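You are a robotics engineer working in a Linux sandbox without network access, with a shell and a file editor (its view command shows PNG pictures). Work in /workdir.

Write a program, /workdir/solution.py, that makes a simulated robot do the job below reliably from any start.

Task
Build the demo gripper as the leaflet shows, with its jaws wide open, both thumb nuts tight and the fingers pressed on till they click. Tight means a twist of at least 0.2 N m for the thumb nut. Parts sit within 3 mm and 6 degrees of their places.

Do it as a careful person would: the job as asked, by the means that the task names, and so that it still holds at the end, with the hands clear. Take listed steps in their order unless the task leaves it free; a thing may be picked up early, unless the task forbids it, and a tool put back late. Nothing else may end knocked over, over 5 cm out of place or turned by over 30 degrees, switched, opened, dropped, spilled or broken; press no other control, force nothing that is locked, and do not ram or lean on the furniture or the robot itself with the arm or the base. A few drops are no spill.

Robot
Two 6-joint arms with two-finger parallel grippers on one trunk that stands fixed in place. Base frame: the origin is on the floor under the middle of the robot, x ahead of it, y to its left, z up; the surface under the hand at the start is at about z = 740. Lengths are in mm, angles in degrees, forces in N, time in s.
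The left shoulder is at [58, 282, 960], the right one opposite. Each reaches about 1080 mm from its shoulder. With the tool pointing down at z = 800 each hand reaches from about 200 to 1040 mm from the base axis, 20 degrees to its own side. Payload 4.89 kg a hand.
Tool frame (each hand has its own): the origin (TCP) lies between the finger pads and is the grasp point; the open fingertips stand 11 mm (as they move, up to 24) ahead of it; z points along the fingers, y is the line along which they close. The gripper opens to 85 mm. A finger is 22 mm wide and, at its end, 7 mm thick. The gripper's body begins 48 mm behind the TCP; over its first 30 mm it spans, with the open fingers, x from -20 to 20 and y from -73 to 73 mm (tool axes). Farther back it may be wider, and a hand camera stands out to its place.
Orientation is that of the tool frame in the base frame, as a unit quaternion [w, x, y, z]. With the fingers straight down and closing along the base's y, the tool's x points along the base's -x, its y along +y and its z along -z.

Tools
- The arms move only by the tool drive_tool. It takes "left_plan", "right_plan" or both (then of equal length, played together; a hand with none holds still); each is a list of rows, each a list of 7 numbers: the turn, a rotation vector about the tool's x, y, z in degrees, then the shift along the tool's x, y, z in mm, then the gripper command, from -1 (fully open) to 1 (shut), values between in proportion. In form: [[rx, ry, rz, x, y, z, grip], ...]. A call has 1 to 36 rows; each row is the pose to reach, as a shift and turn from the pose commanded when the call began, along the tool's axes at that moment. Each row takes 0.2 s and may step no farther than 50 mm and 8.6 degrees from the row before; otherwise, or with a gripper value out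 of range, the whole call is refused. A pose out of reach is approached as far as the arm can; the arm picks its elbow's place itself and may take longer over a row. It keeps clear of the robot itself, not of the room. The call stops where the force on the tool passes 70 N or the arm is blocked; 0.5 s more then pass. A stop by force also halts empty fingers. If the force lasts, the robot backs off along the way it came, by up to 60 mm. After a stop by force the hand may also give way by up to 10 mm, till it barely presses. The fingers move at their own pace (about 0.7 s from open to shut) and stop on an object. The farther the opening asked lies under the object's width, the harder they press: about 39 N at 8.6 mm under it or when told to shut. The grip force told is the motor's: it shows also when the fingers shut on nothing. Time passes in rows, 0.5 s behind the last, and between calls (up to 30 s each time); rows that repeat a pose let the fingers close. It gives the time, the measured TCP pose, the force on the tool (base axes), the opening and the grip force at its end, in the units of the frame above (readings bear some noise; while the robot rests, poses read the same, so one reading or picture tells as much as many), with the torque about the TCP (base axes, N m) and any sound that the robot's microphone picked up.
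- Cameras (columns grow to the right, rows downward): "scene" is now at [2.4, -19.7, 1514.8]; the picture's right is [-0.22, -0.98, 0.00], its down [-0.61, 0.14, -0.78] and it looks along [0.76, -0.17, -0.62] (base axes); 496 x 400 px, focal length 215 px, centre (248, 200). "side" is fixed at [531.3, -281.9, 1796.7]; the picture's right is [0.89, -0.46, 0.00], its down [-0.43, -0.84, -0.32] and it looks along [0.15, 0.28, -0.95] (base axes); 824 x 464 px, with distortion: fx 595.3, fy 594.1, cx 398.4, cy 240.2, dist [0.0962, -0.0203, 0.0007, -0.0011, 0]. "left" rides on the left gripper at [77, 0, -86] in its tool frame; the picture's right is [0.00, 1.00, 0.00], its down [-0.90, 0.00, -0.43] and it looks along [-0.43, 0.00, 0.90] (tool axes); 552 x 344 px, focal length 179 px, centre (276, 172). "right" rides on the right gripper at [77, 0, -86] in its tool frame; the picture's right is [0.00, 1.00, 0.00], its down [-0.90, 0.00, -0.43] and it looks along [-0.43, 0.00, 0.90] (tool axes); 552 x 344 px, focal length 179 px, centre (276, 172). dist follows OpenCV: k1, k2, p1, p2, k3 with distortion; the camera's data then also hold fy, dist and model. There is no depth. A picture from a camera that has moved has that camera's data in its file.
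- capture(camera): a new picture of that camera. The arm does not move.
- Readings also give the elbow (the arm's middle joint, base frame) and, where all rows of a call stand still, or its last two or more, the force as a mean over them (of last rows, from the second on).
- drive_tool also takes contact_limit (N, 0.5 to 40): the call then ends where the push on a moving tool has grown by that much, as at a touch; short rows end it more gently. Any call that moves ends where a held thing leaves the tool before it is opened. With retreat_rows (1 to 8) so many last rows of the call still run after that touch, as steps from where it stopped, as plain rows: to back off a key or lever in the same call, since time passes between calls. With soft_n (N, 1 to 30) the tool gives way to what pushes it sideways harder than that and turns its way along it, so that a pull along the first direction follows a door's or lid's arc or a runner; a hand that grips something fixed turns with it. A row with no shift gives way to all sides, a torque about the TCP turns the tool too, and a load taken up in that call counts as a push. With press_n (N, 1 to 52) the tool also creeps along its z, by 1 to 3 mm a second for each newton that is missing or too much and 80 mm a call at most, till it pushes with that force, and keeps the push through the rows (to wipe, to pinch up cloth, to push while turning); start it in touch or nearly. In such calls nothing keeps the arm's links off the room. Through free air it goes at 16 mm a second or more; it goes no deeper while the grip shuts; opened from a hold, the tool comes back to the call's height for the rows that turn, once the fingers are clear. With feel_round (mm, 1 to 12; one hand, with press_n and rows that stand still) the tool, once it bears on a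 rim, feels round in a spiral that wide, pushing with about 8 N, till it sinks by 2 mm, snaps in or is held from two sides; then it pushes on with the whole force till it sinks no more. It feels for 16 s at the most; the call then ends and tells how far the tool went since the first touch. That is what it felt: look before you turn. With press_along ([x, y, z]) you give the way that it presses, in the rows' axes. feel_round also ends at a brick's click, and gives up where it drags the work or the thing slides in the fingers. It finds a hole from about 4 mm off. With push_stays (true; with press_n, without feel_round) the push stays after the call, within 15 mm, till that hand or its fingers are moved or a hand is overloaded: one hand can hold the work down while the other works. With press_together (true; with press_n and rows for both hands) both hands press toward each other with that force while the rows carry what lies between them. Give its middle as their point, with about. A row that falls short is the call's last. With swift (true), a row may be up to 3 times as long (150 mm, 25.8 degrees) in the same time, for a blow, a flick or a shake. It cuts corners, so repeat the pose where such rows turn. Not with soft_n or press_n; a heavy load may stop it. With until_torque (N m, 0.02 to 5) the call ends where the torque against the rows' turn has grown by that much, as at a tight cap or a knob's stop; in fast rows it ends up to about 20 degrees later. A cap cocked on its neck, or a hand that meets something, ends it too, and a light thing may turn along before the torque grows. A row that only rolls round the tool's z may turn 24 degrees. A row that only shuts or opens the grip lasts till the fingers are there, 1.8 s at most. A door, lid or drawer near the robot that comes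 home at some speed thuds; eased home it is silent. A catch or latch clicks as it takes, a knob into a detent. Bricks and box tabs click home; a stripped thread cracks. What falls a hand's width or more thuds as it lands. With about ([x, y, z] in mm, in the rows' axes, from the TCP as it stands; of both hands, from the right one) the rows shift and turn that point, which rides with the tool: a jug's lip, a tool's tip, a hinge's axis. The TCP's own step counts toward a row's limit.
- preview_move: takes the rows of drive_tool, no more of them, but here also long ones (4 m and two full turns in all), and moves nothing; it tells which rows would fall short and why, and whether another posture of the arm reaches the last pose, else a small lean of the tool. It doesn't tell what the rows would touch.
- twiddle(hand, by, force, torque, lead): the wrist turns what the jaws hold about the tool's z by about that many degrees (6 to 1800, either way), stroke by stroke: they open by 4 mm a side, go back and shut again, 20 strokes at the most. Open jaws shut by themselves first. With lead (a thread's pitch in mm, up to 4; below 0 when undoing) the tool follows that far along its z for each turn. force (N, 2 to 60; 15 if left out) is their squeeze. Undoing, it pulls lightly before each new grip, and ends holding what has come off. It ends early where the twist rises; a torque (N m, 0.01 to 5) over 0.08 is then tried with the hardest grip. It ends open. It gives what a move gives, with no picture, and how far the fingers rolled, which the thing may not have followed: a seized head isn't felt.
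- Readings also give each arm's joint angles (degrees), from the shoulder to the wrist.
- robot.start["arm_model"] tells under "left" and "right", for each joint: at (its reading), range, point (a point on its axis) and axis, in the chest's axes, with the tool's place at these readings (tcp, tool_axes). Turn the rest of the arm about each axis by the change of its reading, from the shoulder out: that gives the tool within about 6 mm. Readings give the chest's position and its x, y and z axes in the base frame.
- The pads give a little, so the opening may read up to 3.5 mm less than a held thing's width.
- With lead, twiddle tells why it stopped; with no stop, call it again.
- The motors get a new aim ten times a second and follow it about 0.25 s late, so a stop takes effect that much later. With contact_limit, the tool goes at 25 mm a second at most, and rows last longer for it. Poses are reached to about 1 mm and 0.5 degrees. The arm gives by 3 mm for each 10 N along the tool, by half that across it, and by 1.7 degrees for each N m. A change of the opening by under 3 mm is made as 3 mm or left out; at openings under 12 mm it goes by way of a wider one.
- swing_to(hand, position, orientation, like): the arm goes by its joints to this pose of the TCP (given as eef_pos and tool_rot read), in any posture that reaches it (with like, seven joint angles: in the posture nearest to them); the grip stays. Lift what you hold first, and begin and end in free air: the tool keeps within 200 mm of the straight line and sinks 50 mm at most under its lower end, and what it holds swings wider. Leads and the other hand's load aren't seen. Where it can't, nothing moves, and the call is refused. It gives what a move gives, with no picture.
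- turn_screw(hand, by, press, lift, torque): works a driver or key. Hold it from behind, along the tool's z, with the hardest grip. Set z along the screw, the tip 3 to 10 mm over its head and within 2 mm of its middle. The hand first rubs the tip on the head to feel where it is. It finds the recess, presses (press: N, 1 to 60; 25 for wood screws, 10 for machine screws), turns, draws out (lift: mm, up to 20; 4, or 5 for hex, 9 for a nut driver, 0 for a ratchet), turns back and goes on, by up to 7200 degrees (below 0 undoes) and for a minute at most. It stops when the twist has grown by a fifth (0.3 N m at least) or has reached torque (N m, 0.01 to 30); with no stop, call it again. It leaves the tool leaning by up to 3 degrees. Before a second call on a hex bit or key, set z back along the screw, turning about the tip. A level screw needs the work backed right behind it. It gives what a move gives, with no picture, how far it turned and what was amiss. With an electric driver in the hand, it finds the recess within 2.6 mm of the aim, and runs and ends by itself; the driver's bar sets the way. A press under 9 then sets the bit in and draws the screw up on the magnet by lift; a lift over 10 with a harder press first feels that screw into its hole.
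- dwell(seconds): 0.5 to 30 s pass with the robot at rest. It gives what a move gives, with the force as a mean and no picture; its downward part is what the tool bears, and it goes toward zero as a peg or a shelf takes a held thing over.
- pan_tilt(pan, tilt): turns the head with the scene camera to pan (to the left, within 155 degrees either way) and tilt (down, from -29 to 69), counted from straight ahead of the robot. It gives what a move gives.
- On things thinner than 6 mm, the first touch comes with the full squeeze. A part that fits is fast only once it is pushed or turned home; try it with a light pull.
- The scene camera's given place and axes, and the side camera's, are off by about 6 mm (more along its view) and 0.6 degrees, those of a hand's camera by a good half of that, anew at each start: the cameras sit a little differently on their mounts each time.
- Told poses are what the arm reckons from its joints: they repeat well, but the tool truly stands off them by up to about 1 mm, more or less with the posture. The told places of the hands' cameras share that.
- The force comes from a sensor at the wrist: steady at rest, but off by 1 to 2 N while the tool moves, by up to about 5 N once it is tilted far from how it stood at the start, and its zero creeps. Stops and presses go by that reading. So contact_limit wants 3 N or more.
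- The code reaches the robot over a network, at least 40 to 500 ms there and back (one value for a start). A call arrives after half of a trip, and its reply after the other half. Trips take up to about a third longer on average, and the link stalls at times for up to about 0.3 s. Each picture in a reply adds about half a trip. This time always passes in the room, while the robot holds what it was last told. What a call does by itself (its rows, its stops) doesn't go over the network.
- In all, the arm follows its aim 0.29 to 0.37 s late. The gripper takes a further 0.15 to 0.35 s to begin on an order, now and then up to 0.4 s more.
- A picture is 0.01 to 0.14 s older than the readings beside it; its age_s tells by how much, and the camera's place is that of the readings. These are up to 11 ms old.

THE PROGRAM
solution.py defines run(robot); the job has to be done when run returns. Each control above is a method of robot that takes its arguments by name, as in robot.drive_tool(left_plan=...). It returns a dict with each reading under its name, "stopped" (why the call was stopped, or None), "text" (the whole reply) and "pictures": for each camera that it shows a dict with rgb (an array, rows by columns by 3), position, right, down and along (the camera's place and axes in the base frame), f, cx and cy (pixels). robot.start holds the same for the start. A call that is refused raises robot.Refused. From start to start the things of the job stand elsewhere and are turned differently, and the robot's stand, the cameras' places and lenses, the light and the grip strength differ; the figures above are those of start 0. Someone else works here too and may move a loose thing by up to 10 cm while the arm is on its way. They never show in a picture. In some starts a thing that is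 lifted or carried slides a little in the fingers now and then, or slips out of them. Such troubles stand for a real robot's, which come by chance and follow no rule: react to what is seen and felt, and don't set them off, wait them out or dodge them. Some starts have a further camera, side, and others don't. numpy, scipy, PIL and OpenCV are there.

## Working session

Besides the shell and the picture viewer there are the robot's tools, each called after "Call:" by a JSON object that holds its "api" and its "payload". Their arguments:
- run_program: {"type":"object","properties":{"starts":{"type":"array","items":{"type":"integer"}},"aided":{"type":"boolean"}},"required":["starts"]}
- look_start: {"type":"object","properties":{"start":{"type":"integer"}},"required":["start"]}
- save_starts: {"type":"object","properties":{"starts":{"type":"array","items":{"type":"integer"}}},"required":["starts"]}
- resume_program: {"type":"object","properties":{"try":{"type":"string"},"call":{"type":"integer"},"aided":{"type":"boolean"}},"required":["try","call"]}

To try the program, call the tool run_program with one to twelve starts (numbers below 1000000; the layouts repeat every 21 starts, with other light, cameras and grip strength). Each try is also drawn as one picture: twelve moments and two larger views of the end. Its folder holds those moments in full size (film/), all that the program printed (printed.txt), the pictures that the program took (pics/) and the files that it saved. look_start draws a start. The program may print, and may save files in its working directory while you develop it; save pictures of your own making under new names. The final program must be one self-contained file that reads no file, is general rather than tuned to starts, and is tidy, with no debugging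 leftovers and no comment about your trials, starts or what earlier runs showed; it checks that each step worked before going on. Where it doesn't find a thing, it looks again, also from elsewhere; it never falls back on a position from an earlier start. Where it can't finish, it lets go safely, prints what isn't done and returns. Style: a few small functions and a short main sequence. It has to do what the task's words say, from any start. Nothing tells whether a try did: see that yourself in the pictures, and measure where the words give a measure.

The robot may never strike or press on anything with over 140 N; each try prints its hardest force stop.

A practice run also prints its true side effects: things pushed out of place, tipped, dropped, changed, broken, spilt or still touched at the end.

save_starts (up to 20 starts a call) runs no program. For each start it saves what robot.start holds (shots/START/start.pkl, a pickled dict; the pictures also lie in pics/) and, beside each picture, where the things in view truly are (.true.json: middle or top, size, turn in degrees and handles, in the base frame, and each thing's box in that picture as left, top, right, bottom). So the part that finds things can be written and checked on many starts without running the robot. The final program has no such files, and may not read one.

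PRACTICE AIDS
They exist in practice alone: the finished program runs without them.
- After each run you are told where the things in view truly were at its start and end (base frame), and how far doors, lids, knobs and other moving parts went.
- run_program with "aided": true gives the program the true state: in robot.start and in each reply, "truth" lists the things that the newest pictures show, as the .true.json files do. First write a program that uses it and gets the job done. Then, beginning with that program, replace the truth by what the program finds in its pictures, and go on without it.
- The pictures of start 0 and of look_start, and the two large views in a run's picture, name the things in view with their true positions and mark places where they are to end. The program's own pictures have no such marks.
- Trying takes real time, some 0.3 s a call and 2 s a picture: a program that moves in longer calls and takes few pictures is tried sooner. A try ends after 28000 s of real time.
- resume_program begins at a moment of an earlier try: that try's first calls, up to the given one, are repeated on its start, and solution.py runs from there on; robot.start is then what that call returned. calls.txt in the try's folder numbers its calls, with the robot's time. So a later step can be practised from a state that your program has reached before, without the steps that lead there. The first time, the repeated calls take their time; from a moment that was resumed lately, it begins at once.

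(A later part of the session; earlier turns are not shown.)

```bash
cd /workdir && cat src/f_job.py
```

```text
# ---------------------------------------------------------------- the work

# A part's seat in the body's frame (a second one lies opposite), how far above it the part first
# meets the body, and from how near it goes home once it is let go, turned or pressed.
Step = namedtuple('Step', 'kind seat entry near')
STEPS = [Step(BUSH, shift(z=47), 11.3, 5),
         Step(PINION, shift(z=49), 9.3, 4),
         Step(RACK, shift(-49.2, 0, 45), 14.5, 2.5),
         Step(COVER, shift(z=60), 22, 4),
         Step(NUT, shift(0, 37.1, 70), 8.2, 3),
         Step(FINGER, shift(-49.2, 0, 65.5), 16.5, 8)]
THREAD_LENGTH, STROKE = 5, 100  # a nut is run down this far from its seat, by so many degrees at a time
TIGHT = 0.23  # N m, a little over what is asked for


class Builder:
    """Both hands at work on the bench."""

    def __init__(self, robot):
        self.robot, self.bench = robot, Bench()
        self.hands = [Hand(robot, side) for side in ('left', 'right')]

    # moving

    def go(self, hand, *goals, **options):
        """Moves a hand. Returns whether a touch that was asked for ended the move."""
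        def shortfall():
            return np.linalg.norm(hand.tool[:3, 3] - goals[-1][:3, 3])

        stopped = hand.move(*goals, **options)
        if not stopped and shortfall() > 3:
            stopped = hand.move(goals[-1], **options)
        if hand.load and (hand.width < hand.job.width - 5 or 'left the tool' in (stopped or '')):
            self.lose_load(hand)
        if stopped and 'contact_limit' not in options:
            raise Setback(f'the {hand.side} hand was stopped: {stopped}')
        if not stopped and shortfall() > 6:
            raise Setback(f'the {hand.side} hand fell short of its goal')
        return bool(stopped)

    def lose_load(self, hand):
        kind, below = hand.load.kind, apply(hand.tool, hand.load.middle)[:2]
        hand.load, self.bench.dropped = None, kind
        self.bench.shaken.add(kind)
        self.bench.loose.append(Thing(kind, pose((*below, TABLE)), 0))
        raise Setback(f'the {kind.name} slipped out of the {hand.side} hand')

    def raised(self, T):
        """The tool pose T, lifted till an empty hand passes over everything."""
        return up(T, max(0, self.bench.ceiling - hand_shape(20).lowest(T)))

    def travel(self, hand, goal):
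        """Takes an empty hand over everything to a goal, once the other hand is out of the way."""
        for other in self.hands:
            if other is not hand and apart(other.tool, other.park) > 20:
                self.go(other, self.raised(other.tool), other.park)
        self.go(hand, self.raised(hand.tool), self.raised(goal), goal)

    def carry(self, hand, target):
        """Takes the held part to a little above a target pose. Returns a picture from there."""
        self.go(hand, *carrying_path(hand, target @ inv(hand.load.pose), self.bench.cloud()))
        view = hand.look()
        if not hand.refit_load(view):
            raise Setback(f'the {hand.load.kind.name} has slid too far between the pads')
        return view

    def nearest_hand(self, point):
        """The hand that reaches a point best; the one at work is kept if it reaches it well."""
        above = pose((*point[:2], TABLE + 150)) @ DOWN
        return max(self.hands, key=lambda hand: min(hand.slack(above), 40) + (apart(hand.tool, hand.park) > 20))

    # looking

    def look_from(self, hand, T):
        hand.aim_jaws(85)
        self.travel(hand, T)
        return hand.look()

    def look_at(self, hand, point, turn=0):
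        return self.look_from(hand, self.raised(hand.lookout(point, turn)))

    def look_round(self):
        """Views of the body from four sides."""
        middle = self.bench.body.middle
        hand = self.nearest_hand(middle)
        views = [self.look_at(hand, middle, turn) for turn in (-135, -45, 45, 135)]
        self.follow_body(*views)
        return views

    def follow_body(self, *views):
        if not self.bench.refit_body(*views):
            raise Setback('the body is not where it was seen')

    def search_body(self):
        """The dropped part, if it has landed on or against the body."""
        bench = self.bench
        views = [self.look_from(old.hand, bench.body.pose @ tool) for old, tool in bench.album]
        in_place, stray = bench.refit_body(*views), Stray(bench, views, bench.dropped).search()
        if not in_place and not stray:
            self.find_body()
            raise Setback('the body is not where it was seen')
        bench.loose = [thing for thing in bench.loose if thing.quality > 0.5 or apart(thing.pose, bench.body.pose) > 140]
        for view in views:
            bench.note(view, stray)
        if not stray:
            bench.dropped = None
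            bench.keep_album(views)
        return stray

    def survey(self, kinds, least=0):
        """Looks over the table from one place after another, till all parts of these kinds are known."""
        stations = [(hand, pose((760, y * hand.sign, 930), -90 * hand.sign) @ DOWN)
                    for hand in self.hands for y in (400, 220, 40)]
        stations += [(hand, hand.lookout((x, y * hand.sign, TABLE + 80))) for hand in self.hands[::-1]
                     for x, y in ((700, 100), (900, 100), (900, 400), (700, 400))]
        for count, (hand, T) in enumerate(stations):
            if count >= least and all(self.bench.lacks(kind) <= 0 for kind in kinds):
                return
            view = self.look_from(hand, T)
            if hand.mount is MOUNT:
                hand.mount = mount_from_pads(view)
            self.bench.note(view)

    def calibrate(self, hand):
        """Finds the camera's mount more closely, from three looks at a large part."""
        thing = max(self.bench.of(BODY) + self.bench.of(COVER), key=lambda thing: min(hand.slack(thing.pose @ DOWN), -60))
        views = [self.look_at(hand, thing.middle, turn) for turn in (-90, 0, 90)]
        T, _ = fit(views, thing.shape, thing.pose, thing.spread(4, 3, rise_by=2), (8, 5, 3, 2))
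        mount, T, score = mount_from_views(views, thing.shape, T)
        if score < 0.45 or abs(T[2, 3] - TABLE) > 4:
            hand.mount = MOUNT
            raise Setback(f'the {hand.side} camera does not see the {thing.kind.name} where it should')
        hand.mount, thing.pose = mount, up(T, TABLE - T[2, 3])
        hand.bias[2] += TABLE - T[2, 3]

    def prepare(self):
        self.survey(KINDS, least=6)
        if not self.bench.body:
            raise Setback('the body was not found')
        for hand in self.hands[::-1]:
            self.calibrate(hand)
        self.bench.keep_album(self.look_round())

    def locate(self, kind):
        """A loose part of this kind, just seen from close by."""
        bench = self.bench
        for attempt in range(6):
            if attempt == 2:
                bench.shaken.add(kind)
            if not bench.of(kind):
                self.survey([kind])
            if not bench.of(kind):
                break
            guess = max(bench.of(kind), key=lambda thing: thing.quality)
            guess.quality, hand = 0, self.nearest_hand(guess.middle)
            seen = bench.note(self.look_at(hand, guess.middle))
            bench.loose = [thing for thing in bench.loose if thing is not guess]
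            for part in seen:
                if part.kind is kind and np.linalg.norm(part.middle - guess.middle) < 30:
                    if kind not in bench.shaken or self.examine(hand, part):
                        return part
                elif part.kind is kind and part.quality > 0.4 and not bench.of(kind):
                    bench.loose.append(part)
        bench.shaken.add(kind)
        raise Setback(f'no {kind.name} was found')

    def examine(self, hand, part):
        """Tells from three sides how a part lies that may have fallen over. Returns whether it could."""
        sightings = []
        for turn in -90, 0, 90:
            colours = Colours(self.look_at(hand, part.middle, turn))
            for other in self.bench.things:
                if other is not part:
                    colours.take(other)
            outline = grow(colours.view.silhouette(part.shape, part.pose), 3)
            blobs = [blob for colour in part.kind.colours.split() for blob, _ in colours.blobs(colour) if blob[outline].any()]
            if blobs:
                sightings.append((colours, np.any(blobs, 0)))
        best = explain(sightings, [Thing(part.kind, rest) for rest in part.kind.rests], [copy(part)], self.bench.screens(part))
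        if best and best.quality > 0.25:
            part.pose, part.quality = best.pose, best.quality
            return True
        return False

    # handling

    def pick(self, move):
        """Looks at the part once more from just before it, then takes hold of it."""
        hand, part, grasp = move.hand, move.part, move.grasp
        nearest = apply(inv(grasp), part.shape.corners)[:, 2].min()
        before = grasp @ shift(z=min(-45, nearest - fingertip(move.width) - 6))
        hand.aim_jaws(move.width + move.play)
        self.travel(hand, part.pose @ before)
        view = hand.look()
        others = self.bench.screens(part)
        T, score = fit([view], part.shape, part.pose, part.spread(3, 3), (6, 4, 2.5, 1.5, 1.5), others)
        if score < 0.35 or Colours(view).bare(Thing(part.kind, T, shape=part.shape)) > 0.3:
            raise Setback(f'the {part.kind.name} is no longer where it was seen')
        part.pose = T
        self.go(hand, T @ before)
        if self.go(hand, T @ grasp, step=5, contact_limit=8) and np.linalg.norm((hand.tool - T @ grasp)[:3, 3]) > 2.5:
            raise Setback(f'the hand met something on its way to the {part.kind.name}')
        hand.shut()
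        if abs(hand.width - move.width) > 3:
            self.bench.shaken.add(part.kind)
            raise Setback(f'the {part.kind.name} is not between the pads as it should be')
        if part is not self.bench.body:
            view = hand.look()
            part.pose, _ = fit([view], part.shape, T, part.spread(1.5, 2), screens=others)
            self.bench.loose.remove(part)
            hand.load = Thing(part.kind, inv(view.tool) @ part.pose)
            hand.job, hand.held_width, hand.heard = move, hand.width, ''

    def let_go(self, hand):
        hand.load = None
        hand.open(hand.width + RELEASE_PLAY)
        self.go(hand, self.raised(hand.tool))

    def set_down(self, hand, target):
        """Lays the held part on the mat, by touch."""
        self.carry(hand, target)
        goal = target @ inv(hand.load.pose)
        self.go(hand, up(goal, max(10, hand.tool[2, 3] - goal[2, 3])), up(goal, 10))
        self.go(hand, up(goal, -1.5), step=2, contact_limit=5)
        self.bench.loose.append(Thing(hand.load.kind, target))
        self.let_go(hand)

    def put_back(self, hand):
        """Lays down a part that may hang anyhow from the pads: over everything, then straight down by touch."""
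        kind, spot = hand.load.kind, hand.job.part.pose if hand.job.final else hand.job.target
        goal = spot @ hand.job.grasp
        self.go(hand, *(up(self.raised(T), 1.5 * kind.shape.radius) for T in (hand.tool, goal)))
        self.go(hand, goal, step=4, contact_limit=4)
        self.bench.shaken.add(kind)
        self.bench.loose.append(Thing(kind, spot))
        self.let_go(hand)

    def slide_body(self, move):
        self.go(move.hand, move.target @ move.grasp, step=8)
        self.bench.body.pose = move.target
        self.let_go(move.hand)
        self.check_body()

    def find_body(self):
        """Makes sure of the body's place, searching for it if it has been moved."""
        body = self.bench.body
        self.bench.note(self.look_at(self.nearest_hand(body.middle), body.middle))
        if self.bench.body is body and body.quality < 0.4:
            self.survey([], least=6)

    def check_body(self):
        self.find_body()
        self.bench.keep_album(self.look_round())

    # building

    def install(self, step, number):
        """Brings the first or second part of a kind to a seat, by way of other places where it has to be."""
        bench, kind = self.bench, step.kind
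        for _ in range(14):
            if len(bench.fitted(kind)) == number:
                return self.confirm(bench.built[-1])
            seats = bench.vacant(kind, step.seat)
            if stray := bench.dropped and self.search_body():
                if stray.kind is kind and self.adopt(stray, seats):
                    return None
                bench.loose.append(stray)
                stray.quality, move = 0, plan_rescue(bench, self.hands, stray)
            else:
                entrance = seats[0] @ shift(bench.inward * (kind in (RACK, FINGER)))
                move = next_move(bench, self.hands, self.locate(kind), entrance)
            if not move:
                break
            self.pick(move)
            if move.final:
                self.mount(move.hand, step, seats[0])
            elif move.part is bench.body:
                self.slide_body(move)
            else:
                self.set_down(move.hand, move.target)
        raise Setback(f'the {kind.name} cannot be got at')

    def adopt(self, stray, seats):
        """Counts a part as built in if it has fallen right into a seat. A finger has not clicked by that."""
        bench = self.bench
        for seat in seats:
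            if stray.kind is not FINGER and stray.kind.sits(stray.pose, bench.body.pose @ seat):
                bench.build(bench.built + [Thing(stray.kind, seat)])
                bench.dropped = None
                bench.keep_album(self.look_round())
                return True
        return False

    def mount(self, hand, step, seat):
        """Carries the held part over its seat, lowers it, makes it fast, draws a jaw outward and lets go."""
        bench, load = self.bench, hand.load
        entrance = inv(bench.body.pose) @ hand.job.target
        for _ in range(3):
            self.follow_body(self.carry(hand, bench.body.pose @ entrance))
            goal = bench.body.pose @ entrance @ inv(load.pose)
            self.go(hand, up(goal, max(step.entry + 8, hand.tool[2, 3] - goal[2, 3])), up(goal, step.entry + 8), step=15)
            if self.lower(hand, goal, step) and (step.kind is not FINGER or self.press_on(hand)):
                break
        else:
            raise Setback(f'the {step.kind.name} does not go on')
        hand.load = None
        bench.build(bench.built + [Thing(step.kind, seat)])
        outward = (bench.body.pose @ seat @ inv(load.pose) - hand.tool)[:2, 3]
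        if step.kind in (RACK, FINGER) and np.linalg.norm(outward) > 1.2:
            self.go(hand, shift(*outward) @ hand.tool, step=1)
        self.let_go(hand)

    def lower(self, hand, goal, step):
        """Lowers the held part by touch, feeling round if it stands on a rim. Returns whether it got near its seat."""
        def height():
            return hand.tool[2, 3] - goal[2, 3]

        for _ in range(3):
            before = height()
            if not self.go(hand, up(goal, -1.5), step=1.5, contact_limit=6) or height() < step.near:
                return True
            if before - height() < 0.7:
                break
        if height() > step.entry + 4:
            raise Setback(f'the {step.kind.name} meets something too high above its seat')
        hand.drive([hand.tool] * 6, press_n=8, feel_round=3)
        return height() < step.near and apart(hand.tool, goal) < 5

    def press_on(self, hand):
        """Presses a finger on. Returns whether it clicked."""
        for force in 30, 45:
            if 'snap' not in hand.heard:
                hand.drive([hand.tool] * 10, press_n=force)
        return 'snap' in hand.heard

    def confirm(self, part):
        """Checks by eye that a part sits where it should; for a finger, its click has told that."""
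        bench, views = self.bench, self.look_round()
        offsets = [pose(yaw=a) for a in (0, -10, 10)] if part.kind is PINION else [shift(z=z) for z in (0, 3, 6)]
        T, score = bench.measure(views, part, part.spread(1, 4, 2, 2), offsets)
        if part.kind is not FINGER and (score < 0.42 or not part.kind.sits(T, part.pose)):
            bench.build(bench.built[:-1])
            bench.dropped = part.kind
            bench.shaken.add(part.kind)
            raise Setback(f'the {part.kind.name} does not sit in its place')
        bench.keep_album(views)

    def check_jaws(self):
        self.bench.keep_album(self.look_round())
        if self.bench.inward > 2.5:
            raise Setback('the jaws are not wide open')

    def tighten(self, seat):
        """Runs the last nut down its stud, in strokes that keep clear of the cover's knob, and twists it tight."""
        bench = self.bench
        nut, end = bench.built[-1], seat[2, 3] - THREAD_LENGTH
        stud = (*nut.pose[:2, 3], end + 7.5)
        hand = self.nearest_hand(apply(bench.body.pose, stud))
        middles = [pose(stud, yaw) @ DOWN @ shift(z=-fingertip(25)) for yaw in (90, -90)]
        grasp = min(middles, key=lambda G: abs(hand.twist(bench.body.pose @ G))) @ pose(yaw=-STROKE / 2)
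        hand.aim_jaws(25 + RELEASE_PLAY)
        self.travel(hand, up(bench.body.pose @ grasp, 22))
        free_strokes = (self.look_at_nut(hand, nut) - end) * 360 / STROKE
        start, resists = bench.body.pose @ grasp, False
        self.go(hand, up(start, 22))
        if self.go(hand, start, step=3, contact_limit=8):
            raise Setback('the hand met something on its way to the nut')
        for stroke in range(40):
            resists, torque = self.twist_nut(hand, firmly=resists or stroke >= free_strokes, slowly=resists)
            if self.look_at_nut(hand, nut) < end + 2 and torque > TIGHT:
                return bench.keep_album(self.look_round())
            drift = inv(start) @ bench.body.pose @ grasp
            if np.linalg.norm(drift[:3, 3]) > 2 or abs(yaw_of(drift)) > 2:
                start = start @ drift
            self.go(hand, start)
        raise Setback('the nut does not get tight')

    def look_at_nut(self, hand, nut):
        """Follows the body and a nut on its stud by a picture. Returns the nut's height."""
        bench, view = self.bench, hand.look()
        self.follow_body(view)
        nut.pose, _ = bench.measure([view], nut, [0, 0, 2, 0, 0, 0], [shift(z=z) for z in (0, -2.5, 2.5)])
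        bench.build(bench.built)
        return nut.pose[2, 3]

    def twist_nut(self, hand, firmly, slowly):
        """One stroke on the nut between the jaws: a quick one till it resists, or a slow one with the torque read at rest.

        Returns whether the nut resists, and the highest torque read.
        """
        zero, torque, stopped = hand.torque, 0.0, None
        hand.shut(0 if firmly else 20)
        if abs(hand.width - 25) > 3:
            raise Setback('the nut is not between the pads as it should be')
        if slowly:
            for _ in range(16):
                hand.drive([hand.tool @ pose(yaw=3)])
                torque = max(torque, hand.torque - zero)
                if torque > 1.35 * TIGHT:
                    break
        else:
            stopped = hand.drive([hand.tool @ pose(yaw=a) for a in np.linspace(0, STROKE, 16)[1:]], until_torque=0.17)
        hand.open(25 + RELEASE_PLAY)
        return bool(stopped) or torque > 0.1, torque

    # getting over setbacks

    def empty_hands(self):
        for hand in self.hands:
            if hand.load:
                self.put_back(hand)
            elif hand.grip > 0.45:
                self.let_go(hand)

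    def persist(self, job, *arguments):
        """Does a job, trying again after setbacks. Returns whether it was done."""
        for attempt in range(8):
            try:
                if attempt:
                    self.empty_hands()
                    if self.bench.body and not self.bench.dropped:
                        self.check_body()
                job(*arguments)
                return True
            except (Setback, self.robot.Refused) as why:
                print('Setback:', why)
        return False

    def withdraw(self):
        self.empty_hands()
        for hand in self.hands:
            self.go(hand, self.raised(hand.tool), hand.park)


def run(robot):
    builder = Builder(robot)
    jobs = [('finding the parts', builder.prepare)]
    for step in STEPS:
        for number in range(1, step.kind.count + 1):
            jobs.append((f'fitting {step.kind.name} {number}', builder.install, step, number))
            if step.kind is NUT:
                jobs.append((f'tightening nut {number}', builder.tighten, step.seat))
    jobs.append(('opening the jaws wide', builder.check_jaws))
    while jobs and builder.persist(*jobs[0][1:]):
        jobs.pop(0)
    builder.persist(builder.withdraw)
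    print('Not done: ' + ', '.join(job[0] for job in jobs) if jobs else 'The gripper is built.')
```

```bash
cd /workdir && cat src/b_vis.py src/c_find.py
```

```text
# ---------------------------------------------------------------- fitting models to pictures

class View:
    """A picture of a hand camera, with the tool's pose and what the hand hides."""

    def __init__(self, picture, hand):
        told = shift(*picture['position'] + hand.bias)
        told[:3, :3] = Rotation.from_matrix(np.c_[picture['right'], picture['down'], picture['along']]).as_matrix()
        self.hand, self.tool, self.width = hand, told @ inv(MOUNT), hand.width
        self.jaws = jaws_shape(hand.width)
        self.screens = [(self.jaws, self.tool)]
        self.f, self.centre = picture['f'], np.array([picture['cx'], picture['cy']]) - 0.5
        self.rgb = np.asarray(picture['rgb'], np.float32)
        self.size = np.array(self.rgb.shape[1::-1])
        soft = cv2.GaussianBlur(self.rgb, (0, 0), 0.6)
        self.slopes = [cv2.Scharr(soft, -1, *d, scale=1 / 32) for d in ((1, 0), (0, 1))]
        self.level = cv2.GaussianBlur(self.rgb.mean(2), (0, 0), 3) + 25

    @property
    def camera(self):
        return self.tool @ self.hand.mount

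    def pixels(self, in_camera):
        return self.centre + self.f * in_camera[..., :2] / np.maximum(in_camera[..., 2:], 1)

    def inside(self, uv, margin=3):
        return ((uv > margin) & (uv < self.size - 1 - margin)).all(-1)

    def on_level(self, uv, z):
        """Where the rays through these pixels meet the height z."""
        rays = np.concatenate([(uv - self.centre) / self.f, np.ones_like(uv[..., :1])], -1) @ self.camera[:3, :3].T
        eye = self.camera[:3, 3]
        return eye + rays * (z - eye[2]) / np.minimum(rays[..., 2:], -0.05)

    def silhouette(self, shape, T):
        mask, C = np.zeros(self.size[::-1], np.uint8), inv(self.camera) @ T
        for solid in shape.solids:
            uv = np.round(8 * self.pixels(apply(C, solid.corners))).astype(np.int32)
            cv2.fillConvexPoly(mask, cv2.convexHull(uv), 1, shift=3)
        return mask > 0

    def share_seen(self, shape, T):
        """The share of a shape that is within the picture and not behind the hand."""
        points = apply(T, shape.points[::5])
        hidden = self.jaws.hides(apply(inv(self.tool), points), self.hand.mount[:3, 3])
        return np.mean(self.inside(self.pixels(apply(inv(self.camera), points))) & ~hidden)

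    @staticmethod
    def sample(image, uv, how=cv2.INTER_LINEAR):
        return cv2.remap(image, uv.astype(np.float32), None, how, borderMode=cv2.BORDER_REPLICATE)

    def outline(self, shape, C, screens=()):
        """The visible edge points of a shape at C (camera frame), their pixels and normals."""
        i = shape.seen_from(inv(C)[:3, 3])
        points = apply(C, shape.points[i])
        uv = self.pixels(points)
        along = self.pixels(points + 0.1 * shape.along[i] @ C[:3, :3].T) - uv
        keep = self.inside(uv) & (np.linalg.norm(along, axis=1) > 2 / np.maximum(points[:, 2], 1))
        for screen, T in screens:
            S = inv(T) @ self.camera
            keep[keep] = ~screen.hides(apply(S, points[keep]), S[:3, 3])
        return shape.points[i][keep], uv[keep], unit(along[keep])[:, ::-1] * (1, -1)

    def edge_near(self, uv, normal, reach):
        """How far along each normal the likeliest edge lies, and how clear it is (0 to 1)."""
        if not len(uv):
            return np.zeros(0), np.zeros(0)
        s = np.arange(-reach - 0.5, reach + 0.51, 0.5)
        n = normal[:, None]
        line = uv[:, None] + s[:, None] * n
        g = sum(self.sample(slope, line + k * n[..., ::-1] * (1, -1), cv2.INTER_CUBIC) * n[..., axis, None]
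                for axis, slope in enumerate(self.slopes) for k in (-0.8, 0, 0.8)) / 3
        g = np.sqrt((g ** 2).mean(2)) / self.sample(self.level, uv[:, None])
        peak = (g[:, 1:-1] >= g[:, :-2]) & (g[:, 1:-1] > g[:, 2:])
        worth = peak * np.sqrt(g[:, 1:-1]) * np.exp(-(s[1:-1] / reach) ** 2)
        i, j = np.arange(len(uv)), worth.argmax(1) + 1
        a, b, c = g[i, j - 1], g[i, j], g[i, j + 1]
        clear = peak.any(1) * np.clip((b - 0.012) / 0.04, 0, 1)
        return np.where(clear > 0, s[j] + 0.25 * (a - c) / np.minimum(a - 2 * b + c, -1e-9), 0), clear


def align(scene, spread, reaches):
    """Finds the numbers x that lay the models on the pictures' edges.

    scene(x) lists (view, shape, pose in the camera frame, screens); spread tells how
    far each number is likely to be from zero. Returns x and the share of edges met.
    """
    spread = np.asarray(spread, float)
    free = np.flatnonzero(spread)
    x, score = np.zeros(len(spread)), 0.0
    for reach in reaches:
        marks = []
        for view, shape, C, screens in scene(x):
            points, uv, normal = view.outline(shape, C, screens)
            offset, clear = view.edge_near(uv, normal, reach)
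            marks.append((points, uv + offset[:, None] * normal, normal, clear))
        clear = np.concatenate([m[3] for m in marks])
        if len(clear) < 8:
            return x, 0.0

        def errors(x):
            return np.concatenate([((view.pixels(apply(C, points)) - found) * normal).sum(1)
                                   for (view, _, C, _), (points, found, normal, _) in zip(scene(x), marks)])
        e = r = errors(x)
        J = np.stack([(errors(x + 0.01 * np.eye(len(x))[k]) - e) / 0.01 for k in free], 1)
        prior = spread[free] ** -2
        for _ in range(6):
            w = clear / (1 + (r / (0.3 * reach)) ** 2)
            step = -np.linalg.solve(J.T @ (J * w[:, None]) + np.diag(prior), J.T @ (w * e) + prior * x[free])
            r = e + J @ step
        x[free] += step
        score = np.mean(clear * np.exp(-(r / 0.8) ** 2))
    return x, score


def fit(views, shape, T, spread, reaches=(4, 2.5, 1.5, 1.5), screens=(), pivot=None):
    """Refines the pose T of a shape; spread holds the likely shifts and turns in the pivot's axes."""
    if pivot is None:
        pivot = shift(*apply(T, shape.middle))
    after = inv(pivot) @ T
    sights = [(view, inv(view.camera) @ pivot, [*view.screens, *screens]) for view in views]
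    x, score = align(lambda x: [(view, shape, before @ nudge(x) @ after, hiders) for view, before, hiders in sights],
                     spread, reaches)
    return pivot @ nudge(x) @ after, score


def match(views, shape, T, screens=()):
    """The score of a shape just as it is posed."""
    return fit(views, shape, T, [0, 0, 0.01, 0, 0, 0], (1.5,), screens)[1]


def best_fit(views, shape, starts, spread, **options):
    """The best of the fits from several starts; the first start wins a near tie."""
    fits = [fit(views, shape, T, spread, **options) for T in starts]
    return max(fits, key=lambda found: found[1] + 0.03 * (found is fits[0]))


def mount_from_pads(view):
    """The camera's true mount, from where it sees the hand's own pads."""
    pads = jaws_shape(view.width, 'lus')

    def refined(first):
        d, score = align(lambda d: [(view, pads, inv(first @ nudge(d)), ())], [5, 5, 5, 0.2, 0.2, 0.2], (8, 5, 3, 2, 1.5))
        return score, first @ nudge(d)
    starts = product(range(-12, 13, 4), range(-12, 13, 4), range(-15, 16, 5))
    return max((refined(shift(*start) @ MOUNT) for start in starts), key=lambda found: found[0])[1]


def mount_from_views(views, shape, T):
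    """Refines a camera's mount and the pose of a shape that it saw from several sides."""
    pads, first = jaws_shape(views[0].width, 'lus'), views[0].hand.mount

    def scene(x):
        C = inv(first @ nudge(x[:6]))
        return [item for view in views for item in (
            (view, pads, C, ()), (view, shape, C @ inv(view.tool) @ T @ nudge(x[6:]), view.screens))]
    x, score = align(scene, [1, 1, 1, 0.3, 0.3, 0.3, 3, 3, 2, 0, 0, 2], (4, 3, 2, 1.5, 1.5))
    return first @ nudge(x[:6]), T @ nudge(x[6:]), score


# ---------------------------------------------------------------- the kinds of parts

class Kind:
    """A kind of part: its model, colours and symmetry, and the ways to lie and to be held.

    A pinch is a point between the pads, the line along which they close, the width
    there, and how far the fingertips go past the point. From a tilt of perch degrees
    the part settles upright by itself.
    """

    def __init__(self, name, shape, count, colours, period, pinches, perch=0):
        self.name, self.shape, self.count, self.colours = name, shape, count, colours
        self.period, self.pinches, self.round = period, pinches, period < 90
        self.symmetries = np.array([pose(yaw=a) for a in range(0, 360, max(period, 15))])
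        self.perch = up(self.lying(-pose(pitch=-perch)[2, :3]), 3)

    def lying(self, down):
        """The pose in which the part touches z = 0 with this direction of its own pointing down."""
        T = np.eye(4)
        T[:3, :3] = Rotation.align_vectors([(0, 0, -1)], [down])[0].as_matrix()
        return up(T, -self.shape.lowest(T))

    def turn_between(self, A, B):
        """By how much two poses differ in which side of the part is up."""
        if self.name == 'pinion':
            return abs(abs(wrap(tilt_of(A), 180)) - abs(wrap(tilt_of(B), 180)))
        return tilt_of(A @ self.symmetries @ inv(B)).min()

    def sits(self, T, seat):
        error = inv(seat) @ T
        square = self.round or abs(wrap(yaw_of(error), self.period)) < 5
        return square and tilt_of(error) < 5 and np.linalg.norm(error[:3, 3]) < 2.5

    def turns_needed(self, T):
        """How many quarter turns it takes to stand the part upright."""
        return int((self.turn_between(T, np.eye(4)) + 60) // 90)

    @cached_property
    def rests(self):
        """The poses in which the part stays on a table, upright first."""
        hull, centre = ConvexHull(self.shape.corners).equations, self.shape.filling(1.5).mean(0)
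        rests = [np.eye(4)]
        for height, down in sorted(zip(-hull[:, 3] - hull[:, :3] @ centre, hull[:, :3]), key=lambda face: face[0]):
            spread = centre + height * down + 0.1 * height * np.cross(down, np.vstack([np.eye(3), -np.eye(3)]))
            if (spread @ hull[:, :3].T + hull[:, 3]).max() < 0.05:
                if all(self.turn_between(self.lying(down), rest) > 12 for rest in rests):
                    rests.append(self.lying(down))
        return rests

    @cached_property
    def grasps(self):
        """For each pinch its width, the tool poses (part's frame) that touch nothing else of the part, and their costs."""
        groups = []
        for rank, (point, line, width, depth) in enumerate(self.pinches):
            poses, costs = [], []
            for lean, less, side in product(np.arange(0, 360, 7.5), (0, 1.5, 3), (0, 2, -2, 4, -4, 6, -6)):
                G = shift(*point) @ line @ pose(pitch=lean) @ shift(side, 0, depth - less - fingertip(width))
                if hand_shape(width + 1).gap(G, self.shape.cloud) > 0.4:
                    flips = [G] if self.round else [G, G @ pose(yaw=180)]
                    poses += [self.symmetries @ flip for flip in flips]
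                    costs += [rank + 2 * less + 2 * abs(side)] * len(flips) * len(self.symmetries)
            groups.append((width, np.vstack(poses), np.array(costs)))
        return groups


ALONG_X, ALONG_Y, ALONG_Z = pose(yaw=90), np.eye(4), pose(roll=90)
BODY = Kind('body', body_shape(), 1, 'any', 180, [((28, 0, 36), ALONG_Y, 58, 10)])
BUSH = Kind('bush', bush_shape(), 1, 'warm grey', 1, [((0, 0, 7), ALONG_Y, 12, 4), ((0, 0, 1), ALONG_Y, 18, 6)], perch=50)
PINION = Kind('pinion', pinion_shape(), 1, 'grey', 30, [((0, 0, 5), pose(yaw=15), 27.3, 3)])
RACK = Kind('rack', rack_shape(), 2, 'grey', 360, [
    ((0, 0, 25), ALONG_X, 12, 6), ((0, 0, 25), ALONG_Y, 12, 6),
    ((0, -2, 9), ALONG_X, 18, 4), ((0, -14, 7.5), ALONG_Z, 15, 4), ((25, -17, 7.5), ALONG_Z, 15, 4)])
COVER = Kind('cover', cover_shape(), 1, 'blue', 180, [((0, 0, 12.5), pose(yaw=a), 22, 5.5) for a in (0, 90, 45, 135)]
             + [((30, 0, 2.4), ALONG_Y, 58, 10)], perch=67.5)
NUT = Kind('nut', nut_shape(), 2, 'grey', 1, [((0, 0, 10), ALONG_Y, 25, 3), ((0, 0, 7), ALONG_Y, 25, 3)])
FINGER = Kind('finger', finger_shape(), 2, 'warm', 360, [
    ((0, 0, 16), ALONG_Y, 22, 6), ((0, 0, 14), ALONG_X, 22, 4), ((2, 0, 32), ALONG_Y, 21.5, 6),
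    ((6, 0, 52), ALONG_Y, 20, 4), ((0, 0, 12), pose(yaw=45), 29, 4), ((0, 0, 12), pose(yaw=-45), 29, 4)])
BLACK_PAD = Shape([box(11, 13.9, -7.7, 7.7, 34.4, 60.4)])
PINION_RADIUS = 12
KINDS = BODY, BUSH, PINION, RACK, COVER, NUT, FINGER


class Thing:
    """A part as it was seen; quality tells how well its model met the picture (0 to 1)."""

    def __init__(self, kind, T, quality=1.0, shape=None):
        self.kind, self.shape, self.pose, self.quality = kind, shape or kind.shape, T, quality

    @property
    def middle(self):
        return apply(self.pose, self.shape.middle)

    @property
    def cloud(self):
        return apply(self.pose, self.shape.cloud)

    def clashes(self, other):
        """Whether the other thing's middle lies where this one is."""
        return np.linalg.norm(other.middle - self.middle) < 14 or self.shape.gap(self.pose, [other.middle]) < 0

    def spread(self, shift_by, turn_by, tilt_by=0.0, rise_by=0.0):
        """The freedom to give it in a fit; a round part that stands has no turn to find."""
        plain = self.kind.period == 1 and tilt_of(self.pose) % 175 < 5
        return [shift_by, shift_by, rise_by, tilt_by, tilt_by, 0 if plain else turn_by]


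# ---------------------------------------------------------------- finding the parts

def grow(mask, by):
    size = 2 * abs(by) + 1
    how = cv2.dilate if by > 0 else cv2.erode
    return how(mask.astype(np.uint8), cv2.getStructuringElement(cv2.MORPH_ELLIPSE, (size, size))) > 0


def patches(mask, least):
    """The connected patches of a mask that have at least so many pixels, largest first."""
    _, labels, stats, _ = cv2.connectedComponentsWithStats(mask.astype(np.uint8), connectivity=4)
    return [labels == i for i in np.argsort(-stats[:, 4]) if i and stats[i, 4] >= least]


def centre_of(mask):
    return np.argwhere(mask).mean(0)[::-1]


class Colours:
    """A picture sorted into bare mat, the parts' colours, and what cannot be told.

    Colours count relative to the mat's, which is the bluest plain colour on the table.
    """

    def __init__(self, view):
        logs = np.log(cv2.GaussianBlur(view.rgb, (0, 0), 0.7) + 8)
        self.view, self.clear = view, ~grow(np.any([view.silhouette(*screen) for screen in view.screens], 0), 3)
        self.floor = view.on_level(np.dstack(np.indices(self.clear.shape)[::-1]), TABLE)[..., :2]
        smooth = self.clear & (np.sqrt((view.slopes[0] ** 2 + view.slopes[1] ** 2).mean(2)) < 0.035 * view.level)
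        warm = logs[..., 0] - logs[..., 2]
        ahead = smooth & (abs(self.floor - (850, 0)) < (250, 600)).all(2) & (warm > -0.55)
        if ahead.sum() < 500:
            ahead = self.clear
        logs -= np.median(logs[ahead & (abs(warm - np.percentile(warm[ahead], 25, method='lower')) < 0.06)], 0)
        self.warm, self.red, self.light = logs[..., 0] - logs[..., 2], logs[..., 0] - logs[..., 1], logs.mean(2)
        self.taken = np.zeros_like(self.clear)
        self.mat = np.any([self.taken, *patches(smooth & (abs(self.warm) < 0.09) & (self.light > -1.1), 1200)], 0)
        field = np.zeros(self.clear.shape, np.uint8)
        if self.mat.any():
            cv2.fillConvexPoly(field, cv2.convexHull(cv2.findNonZero(self.mat.astype(np.uint8))), 1)
        self.known = grow(field, -2) & self.clear

    def mask(self, colour):
        blue, warm = grow(grow(self.clear & (self.warm < -0.4), -1), 1), self.clear & (self.warm > 0.55)
        other = self.known & ~self.mat & ~self.taken
        if colour == 'grey':
            other &= ~grow(blue | warm, 2)
        return {'blue': blue, 'warm': warm}.get(colour, grow(grow(other, -2), 2)) & ~self.taken

    def take(self, thing):
        self.taken |= grow(self.view.silhouette(thing.shape, thing.pose), 3)

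    def bare(self, thing):
        """The share of a thing's silhouette in which there is only mat."""
        mask = self.view.silhouette(thing.shape, thing.pose)
        return self.mat[mask].mean() if mask.any() else 0.0

    def is_near(self, point):
        eye = self.view.camera[:3, 3]
        return np.linalg.norm(point - eye) < 1.7 * (eye[2] - TABLE)

    def blobs(self, colour):
        """The well seen patches of a colour that are not printed on the leaflet, and how freely they lie in view."""
        for blob in patches(self.mask(colour), 12):
            ring = grow(blob, 6) & ~grow(blob, 3)
            free = (self.clear if colour in ('blue', 'warm') else self.known)[ring].mean() if ring.any() else 0
            near = self.is_near(self.view.on_level(centre_of(blob), TABLE))
            if near and free > 0.4 and (grow(blob, 14) & self.mat).any():
                yield blob, free

    def suit(self, thing, mask):
        """How well the colours within a thing's silhouette suit its kind (0 to 1)."""
        if thing.kind is FINGER:
            facing = apply(inv(thing.pose), self.view.camera[:3, 3])[0] > 11
            pad, inner = self.view.silhouette(BLACK_PAD, thing.pose) & facing, grow(mask, -1) & self.clear
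            return np.mean(((self.warm > 0.55) != pad)[inner]) ** 2 if inner.any() else 0.0
        ring = grow(mask, 8) & self.mat
        light = np.percentile(self.light[mask], 75) - (np.median(self.light[ring]) if ring.any() else 0)
        warm = np.percentile(self.warm[mask], 75)
        likely = {BUSH: warm > 0.4 and self.red[mask].mean() < 0.42,
                  PINION: light > -0.1 and warm < 0.45, NUT: light < 0 and warm < 0.3}
        return 1.0 if likely.get(thing.kind, True) else 0.3

    def rate(self, thing, blob):
        """How well a thing fills a blob, has the right colours and is in view (0 to 1)."""
        mask = self.view.silhouette(thing.shape, thing.pose)
        if not mask.any():
            return 0.0
        fill = (1 - self.mat[mask].mean()) ** 2 * grow(mask, 2)[blob].mean() ** 0.5
        return fill * self.suit(thing, mask) * self.view.share_seen(thing.shape, thing.pose)


def guesses(colours, blob, model):
    """A few things, turned unlike each other, whose silhouettes cover the blob and little of the mat."""
    view, shape, centre, area = colours.view, model.shape, centre_of(blob), blob.sum()
    weight, found = cv2.GaussianBlur(blob.astype(np.float32) - colours.mat, (0, 0), 1.5), []
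    period = model.kind.period if tilt_of(model.pose) % 179 < 1 else 360
    for yaw in np.arange(0, period, 7.5 if period < 90 else 12):
        T = pose((0, 0, TABLE), yaw) @ model.pose
        middle = apply(T, shape.middle)
        T[:3, 3] += view.on_level(centre, middle[2]) - middle
        mask = view.silhouette(shape, T)
        if 0.15 < mask.sum() / area < 4:
            x, y, w, h = cv2.boundingRect(mask.astype(np.uint8))
            slack = 3 + max(w, h) // 3
            window = cv2.getRectSubPix(weight, (w + 2 * slack, h + 2 * slack), (x + (w - 1) / 2, y + (h - 1) / 2))
            sums = cv2.matchTemplate(window, mask[y:y + h, x:x + w].astype(np.float32), cv2.TM_CCORR)
            _, best, _, at = cv2.minMaxLoc(sums)
            T[:3, 3] += view.on_level(centre + at - slack, middle[2]) - view.on_level(centre, middle[2])
            found.append((best, yaw, T))
        elif not found:
            break
    kept = {}
    for _, yaw, T in sorted(found, key=lambda f: -f[0]):
        if len(kept) < 5 and all(abs(wrap(yaw - other)) > period / 18 for other in kept):
            kept[yaw] = Thing(model.kind, T, 0, shape)
    return list(kept.values())


def explain(sightings, models, hunches=(), screens=()):
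    """The thing that best explains a blob seen in one or more pictures; the models lie at the origin as it may lie."""
    views = [colours.view for colours, _ in sightings]
    tries = [thing for model in models for colours, blob in sightings for thing in guesses(colours, blob, model)]
    tries += hunches if sightings else []
    for thing in tries:
        thing.pose, score = fit(views, thing.shape, thing.pose, thing.spread(4, 8), screens=screens)
        thing.quality = score * np.mean([colours.rate(thing, blob) for colours, blob in sightings])
    return max(tries, key=lambda thing: thing.quality, default=None)


def find(colours, models):
    """All things in a picture that are like these models. What is left of a blob beside one is searched again."""
    things = []
    for colour in 'any', 'blue', 'warm', 'grey':
        blobs = list(colours.blobs(colour))
        for blob, free in blobs:
            thing = explain([(colours, blob)], [model for model in models if colour in model.kind.colours])
            if thing and thing.quality * free > 0.25:
                thing.quality *= free
                colours.take(thing)
                things.append(thing)
                blobs += [(rest, free) for rest in patches(grow(grow(blob & ~colours.taken, -2), 2), 60)]
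    return things
```

```bash
cd /workdir && ls runs/021* | head -30; cat src/z_dev.py | head -125; cat src/y_drop.py; cat lg.sh
```

```text
runs/021_start89:
calls.txt
film
film.png
log.txt
pics
printed.txt
solution.py
views.pkl

runs/021_start90:
calls.txt
film
film.png
log.txt
pics
printed.txt
solution.py
views.pkl

runs/021_start91:
calls.txt
film
film.png
log.txt
pics
printed.txt
solution.py
views.pkl



import pickle as _pk, time as _time, traceback as _tb
np.set_printoptions(precision=2, suppress=True, linewidth=200)
_views, _log, _st = [], [], dict(depth=0, t=0.0, truth=None, calls=0)
def P(T): return f"[{T[0,3]:.1f} {T[1,3]:.1f} {T[2,3]:.1f}] r{turn_of(T).round(1)}"
def L(*a): _log.append(f"{_st['t']:6.1f} #{_st['calls']:<3d} " + '  ' * _st['depth'] + ' '.join(map(str, a)))
def _s(x):
    if isinstance(x, Hand): return x.side
    if isinstance(x, Thing): return f"<{x.kind.name} {P(x.pose)} q{x.quality:.2f}>"
    if isinstance(x, Kind): return x.name
    if isinstance(x, Step): return x.kind.name
    if isinstance(x, Move): return f"Move({x.hand.side} {_s(x.part)} w{x.width}+{x.play} lean {180-tilt_of(x.part.pose@x.grasp):.0f}/{180-tilt_of(x.target@x.grasp):.0f} twist {x.hand.twist(x.part.pose@x.grasp):.0f}/{x.hand.twist(x.target@x.grasp):.0f} G{P(x.grasp)} -> {P(x.target)} {x.final})"
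    if isinstance(x, View): return f"view{x.n}"
    if isinstance(x, np.ndarray) and x.shape == (4, 4): return P(x)
    if isinstance(x, (list, tuple)): return '(' + ', '.join(map(_s, x)) + ')' if len(x) < 12 else '(...)'
    if isinstance(x, float): return f"{x:.2f}"
    if isinstance(x, np.ndarray): return str(x)
    if isinstance(x, (Bench, Builder, Colours, Shape)) or callable(x): return '.'
    return str(x)
def _trace(owner, name, after=None, args=True):
    f = owner[name] if isinstance(owner, dict) else getattr(owner, name)
    def g(*a, **k):
        L(name, *(map(_s, a) if args else ())); _st['depth'] += 1; t0 = _time.process_time()
        try:
            r = f(*a, **k)
            if r is not None or after: L('->', _s(r) if r is not None else '', after(*a) if after else '', f'({_time.process_time()-t0:.1f}s)' if _time.process_time()-t0 > 3 else '')
            return r
        except Setback as e:
            if not getattr(e, 'told', 0): L('!! SETBACK', e); e.told = 1
            raise
        finally: _st['depth'] -= 1
    if isinstance(owner, dict): owner[name] = g
    else: setattr(owner, name, g)
for _n in 'survey locate examine pick set_down put_back adopt search_body look_round slide_body check_body install mount press_on confirm tighten empty_hands withdraw'.split(): _trace(Builder, _n)
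_trace(Builder, 'calibrate', lambda b, h: P(inv(MOUNT) @ h.mount))
_trace(Builder, 'twist_nut'); _trace(Bench, 'keep_album', lambda b, v: f'inward {b.inward:.1f}', args=False); _trace(Stray, 'search', lambda s: '', args=False); _trace(globals(), 'plan_rescue', args=False)
_trace(Builder, 'lower', lambda b, h, goal, step: P(inv(goal) @ h.tool))
_trace(Hand, 'refit_load', lambda h, v: f"{P(h.job.grasp @ h.load.pose)} w{h.width}")
_trace(Bench, 'refit_body', lambda b, *v: _s(b.body))
_trace(Bench, 'measure', args=False); _trace(Bench, 'note', args=False)
_trace(globals(), 'next_move', args=False); _trace(globals(), 'mount_from_pads', args=False); _trace(globals(), 'mount_from_views', args=False)
_fit0 = fit
def fit(views, shape, T, *a, **k):
    r = _fit0(views, shape, T, *a, **k)
    import sys
    if sys._getframe(1).f_code.co_name == 'pick': L('prefit', P(inv(T) @ r[0]), round(r[1], 2))
    return r
_N = {'gripper body': 'body', 'flanged bush': 'bush', 'pinion gear': 'pinion', 'jaw rack': 'rack', 'gripper cover': 'cover', 'thumb nut': 'nut', 'gripper finger': 'finger'}
class _Robot:
    def __init__(s, r): s._r, s.start, s.Refused = r, r.start, r.Refused
    def __getattr__(s, name):
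        def call(**k):
            o = getattr(s._r, name)(**k); _st['calls'] += 1; _st['t'] = o.get('time', _st['t']); _st['truth'] = o.get('truth'); _st['text'] = o.get('text', '')
            if name != 'capture':
                side = k.get('hand') or ('left' if 'left_plan' in k else 'right')
                opts = {a: b for a, b in k.items() if not a.endswith('_plan') and a != 'hand'}
                ex = {a: b for a, b in o.items() if not a.startswith(('left', 'right', 'chest', 'head')) and a not in ('text', 'pictures', 'time', 'truth', 'stopped')}
                _st['after'] = 3 if 'press_n' in k else _st.get('after', 0) - 1
                if _st['after'] > 0 or abs(k.get(side + '_plan', [[0] * 7])[0][2] - 3) < 1e-6 or o['stopped'] or ex or opts or len(k.get(side + '_plan', ())) <= 2 and k[side + '_plan'][0][:6] == [0] * 6:
                    L(' .', name[:5], side[0], opts, 'at', o[side + '_eef_pos'], 'F', o[side + '_contact_force'], 'M', o[side + '_torque'], 'w', o[side + '_grip_width'], 'g', o[side + '_grasp_force'], str(o['stopped'] or '')[:110], ex or '')
                if 'feel_round' in k: L('   ', o['text'][-300:].replace('\n', ' | '))
            else: _st['pic'] = o['pictures'][k['camera']]
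            return o
        return call
_look0 = Hand.look
def _look(self):
    v = _look0(self); v.n = len(_views); pic = dict(_st['pic']); pic['rgb'] = cv2.imencode('.png', np.asarray(pic['rgb']))[1]
    _views.append(dict(pic=pic, side=self.side, width=self.width, mount=self.mount, bias=self.bias.copy(), body=_st['b'].bench.body and _st['b'].bench.body.pose, built=[(p.kind.name, p.pose) for p in _st['b'].bench.built], time=_st['t'], truth=_st['truth'], load=self.load and (self.load.kind.name, self.load.pose), tag=''))
    odd = [f"{_N[t['name']]} {t['centre']} y{t['yaw']} t{t['tilt']}" for t in _st['truth'] or [] if t['name'] in _N and (t['tilt'] > 2 or self.load and _N[t['name']] == self.load.kind.name)]
    if self.load and _st['truth']:
        c = [t for t in _st['truth'] if _N.get(t['name']) == self.load.kind.name]
        if c: odd.append('INHAND ' + str(min((apply(inv(v.tool), t['centre']) - self.load.middle for t in c), key=np.linalg.norm).round(1)))
    L(f'look view{v.n}', self.side[0], P(v.tool), 'TRUE' if odd else '', *odd)
    return v
Hand.look = _look
_go0 = Builder.go
def _go(self, hand, *goals, **k):
    try: return _go0(self, hand, *goals, **k)
    except Setback as e:
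        if 'short' in str(e): L('SHORT', P(hand.tool), 'goal', P(goals[-1]), 'slack', hand.slack(goals[-1]), 'twist', hand.twist(goals[-1]), _st['text'][:900].replace('\n', ' | '))
        raise
Builder.go = _go
_init0 = Builder.__init__
def _init(self, robot): _st['b'] = self; _init0(self, robot)
Builder.__init__ = _init
_lose0 = Builder.lose_load
def _lose(self, hand):
    kind = hand.load.kind
    try: _lose0(self, hand)
    except Setback:
        d = apart(hand.tool, self.bench.body.pose)
        L('DROP', kind.name, 'after', round(_st['t'] - _st.get('tp', 0), 1), 'tool z', round(hand.tool[2, 3]), 'from body', round(d))
        raise
Builder.lose_load = _lose
_pick0 = Builder.pick
def _pick(self, move): _pick0(self, move); _st['tp'] = _st['t']; _st['picks'] = _st.get('picks', 0) + 1
Builder.pick = _pick
_run0 = run
def run(robot):
    try:
        _run0(_Robot(robot))
    except BaseException:
        L(_tb.format_exc()); raise
    finally:
        print('robot time', _st['t'], 'calls', _st['calls'], 'picks', _st.get('picks'), 'cpu', round(_time.process_time()))
        _pk.dump(_views, open('views.pkl', 'wb')); open('log.txt', 'w').write('\n'.join(_log) + '\n')
_search0 = Builder.search_body
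def _search(self):
    kind, first, album = self.bench.dropped, len(_views), self.bench.album
    try:
        r = _search0(self); return r
    finally:
        B = self.bench.body.pose
        for v, (old, _) in zip(_views[first:], album): v['tag'] = ('drop', kind.name, old.n)
        c = {tuple(t['centre']): t for v in _views[first:] for t in v['truth'] or [] if _N.get(t['name']) == kind.name}
        known = [apply(B @ p.pose, p.shape.middle) for p in self.bench.built if p.kind is kind]
        c = [(apply(inv(B), t['centre']).round().astype(int).tolist(), t['tilt']) for t in c.values() if all(np.linalg.norm(t['centre'] - m) > 3 for m in known)]
        r = locals().get('r')
        print(' search', kind.name, 'v', first, 'true', [x for x in c if np.hypot(*x[0][:2]) < 150], 'found', r and (apply(inv(B), r.middle).round().astype(int).tolist(), round(tilt_of(r.pose))))
Builder.search_body = _search

# dev: drop parts on purpose near the body
import random as _rnd
_carry0 = Builder.carry
def _carry(self, hand, target):
    if 'k' not in _st:
        _rnd.seed(int(np.asarray(self.robot.start['pictures']['left']['rgb']).sum())); _st['k'] = _rnd.sample(range(9), 4)
    n = len(self.bench.built)
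    if not hand.job.final or n not in _st['k']: return _carry0(self, hand, target)
    _st['k'].remove(n)
    goal = target @ inv(hand.load.pose); path = carrying_path(hand, goal, self.bench.cloud()); kind = hand.load.kind
    poses = [T for A, B in zip((hand.tool, *path), path) for T in hand.between(A, B, 40)]
    d = _rnd.uniform(0, 60 if _rnd.random() < 0.5 else apart(poses[0], goal)); i = next(i for i, T in enumerate(poses) if apart(T, goal) <= d + 1e-6)
    poses[i] = shift(_rnd.uniform(-4, 4), _rnd.uniform(-4, 4)) @ poses[i]
    hand.move(*poses[:i + 1]); hand.open(hand.width + 6)
    self.lose_load(hand)
Builder.carry = _carry
#!/bin/bash
grep -v ' \. drive . {} .*"[lr].* joints allow[^}]*}$' runs/$1/log.txt | sed 's/{"[lr].* joints allow[^]]*]//; s/stopped in row \([0-9]*\) ([a-z]* hand): the force on the tool changed.*/TOUCH\1/; s/  */ /g' | grep -v 'note$\|refit_body\|refit_load\|next_move$\|pick \.\|measure$\|inward_of'
```

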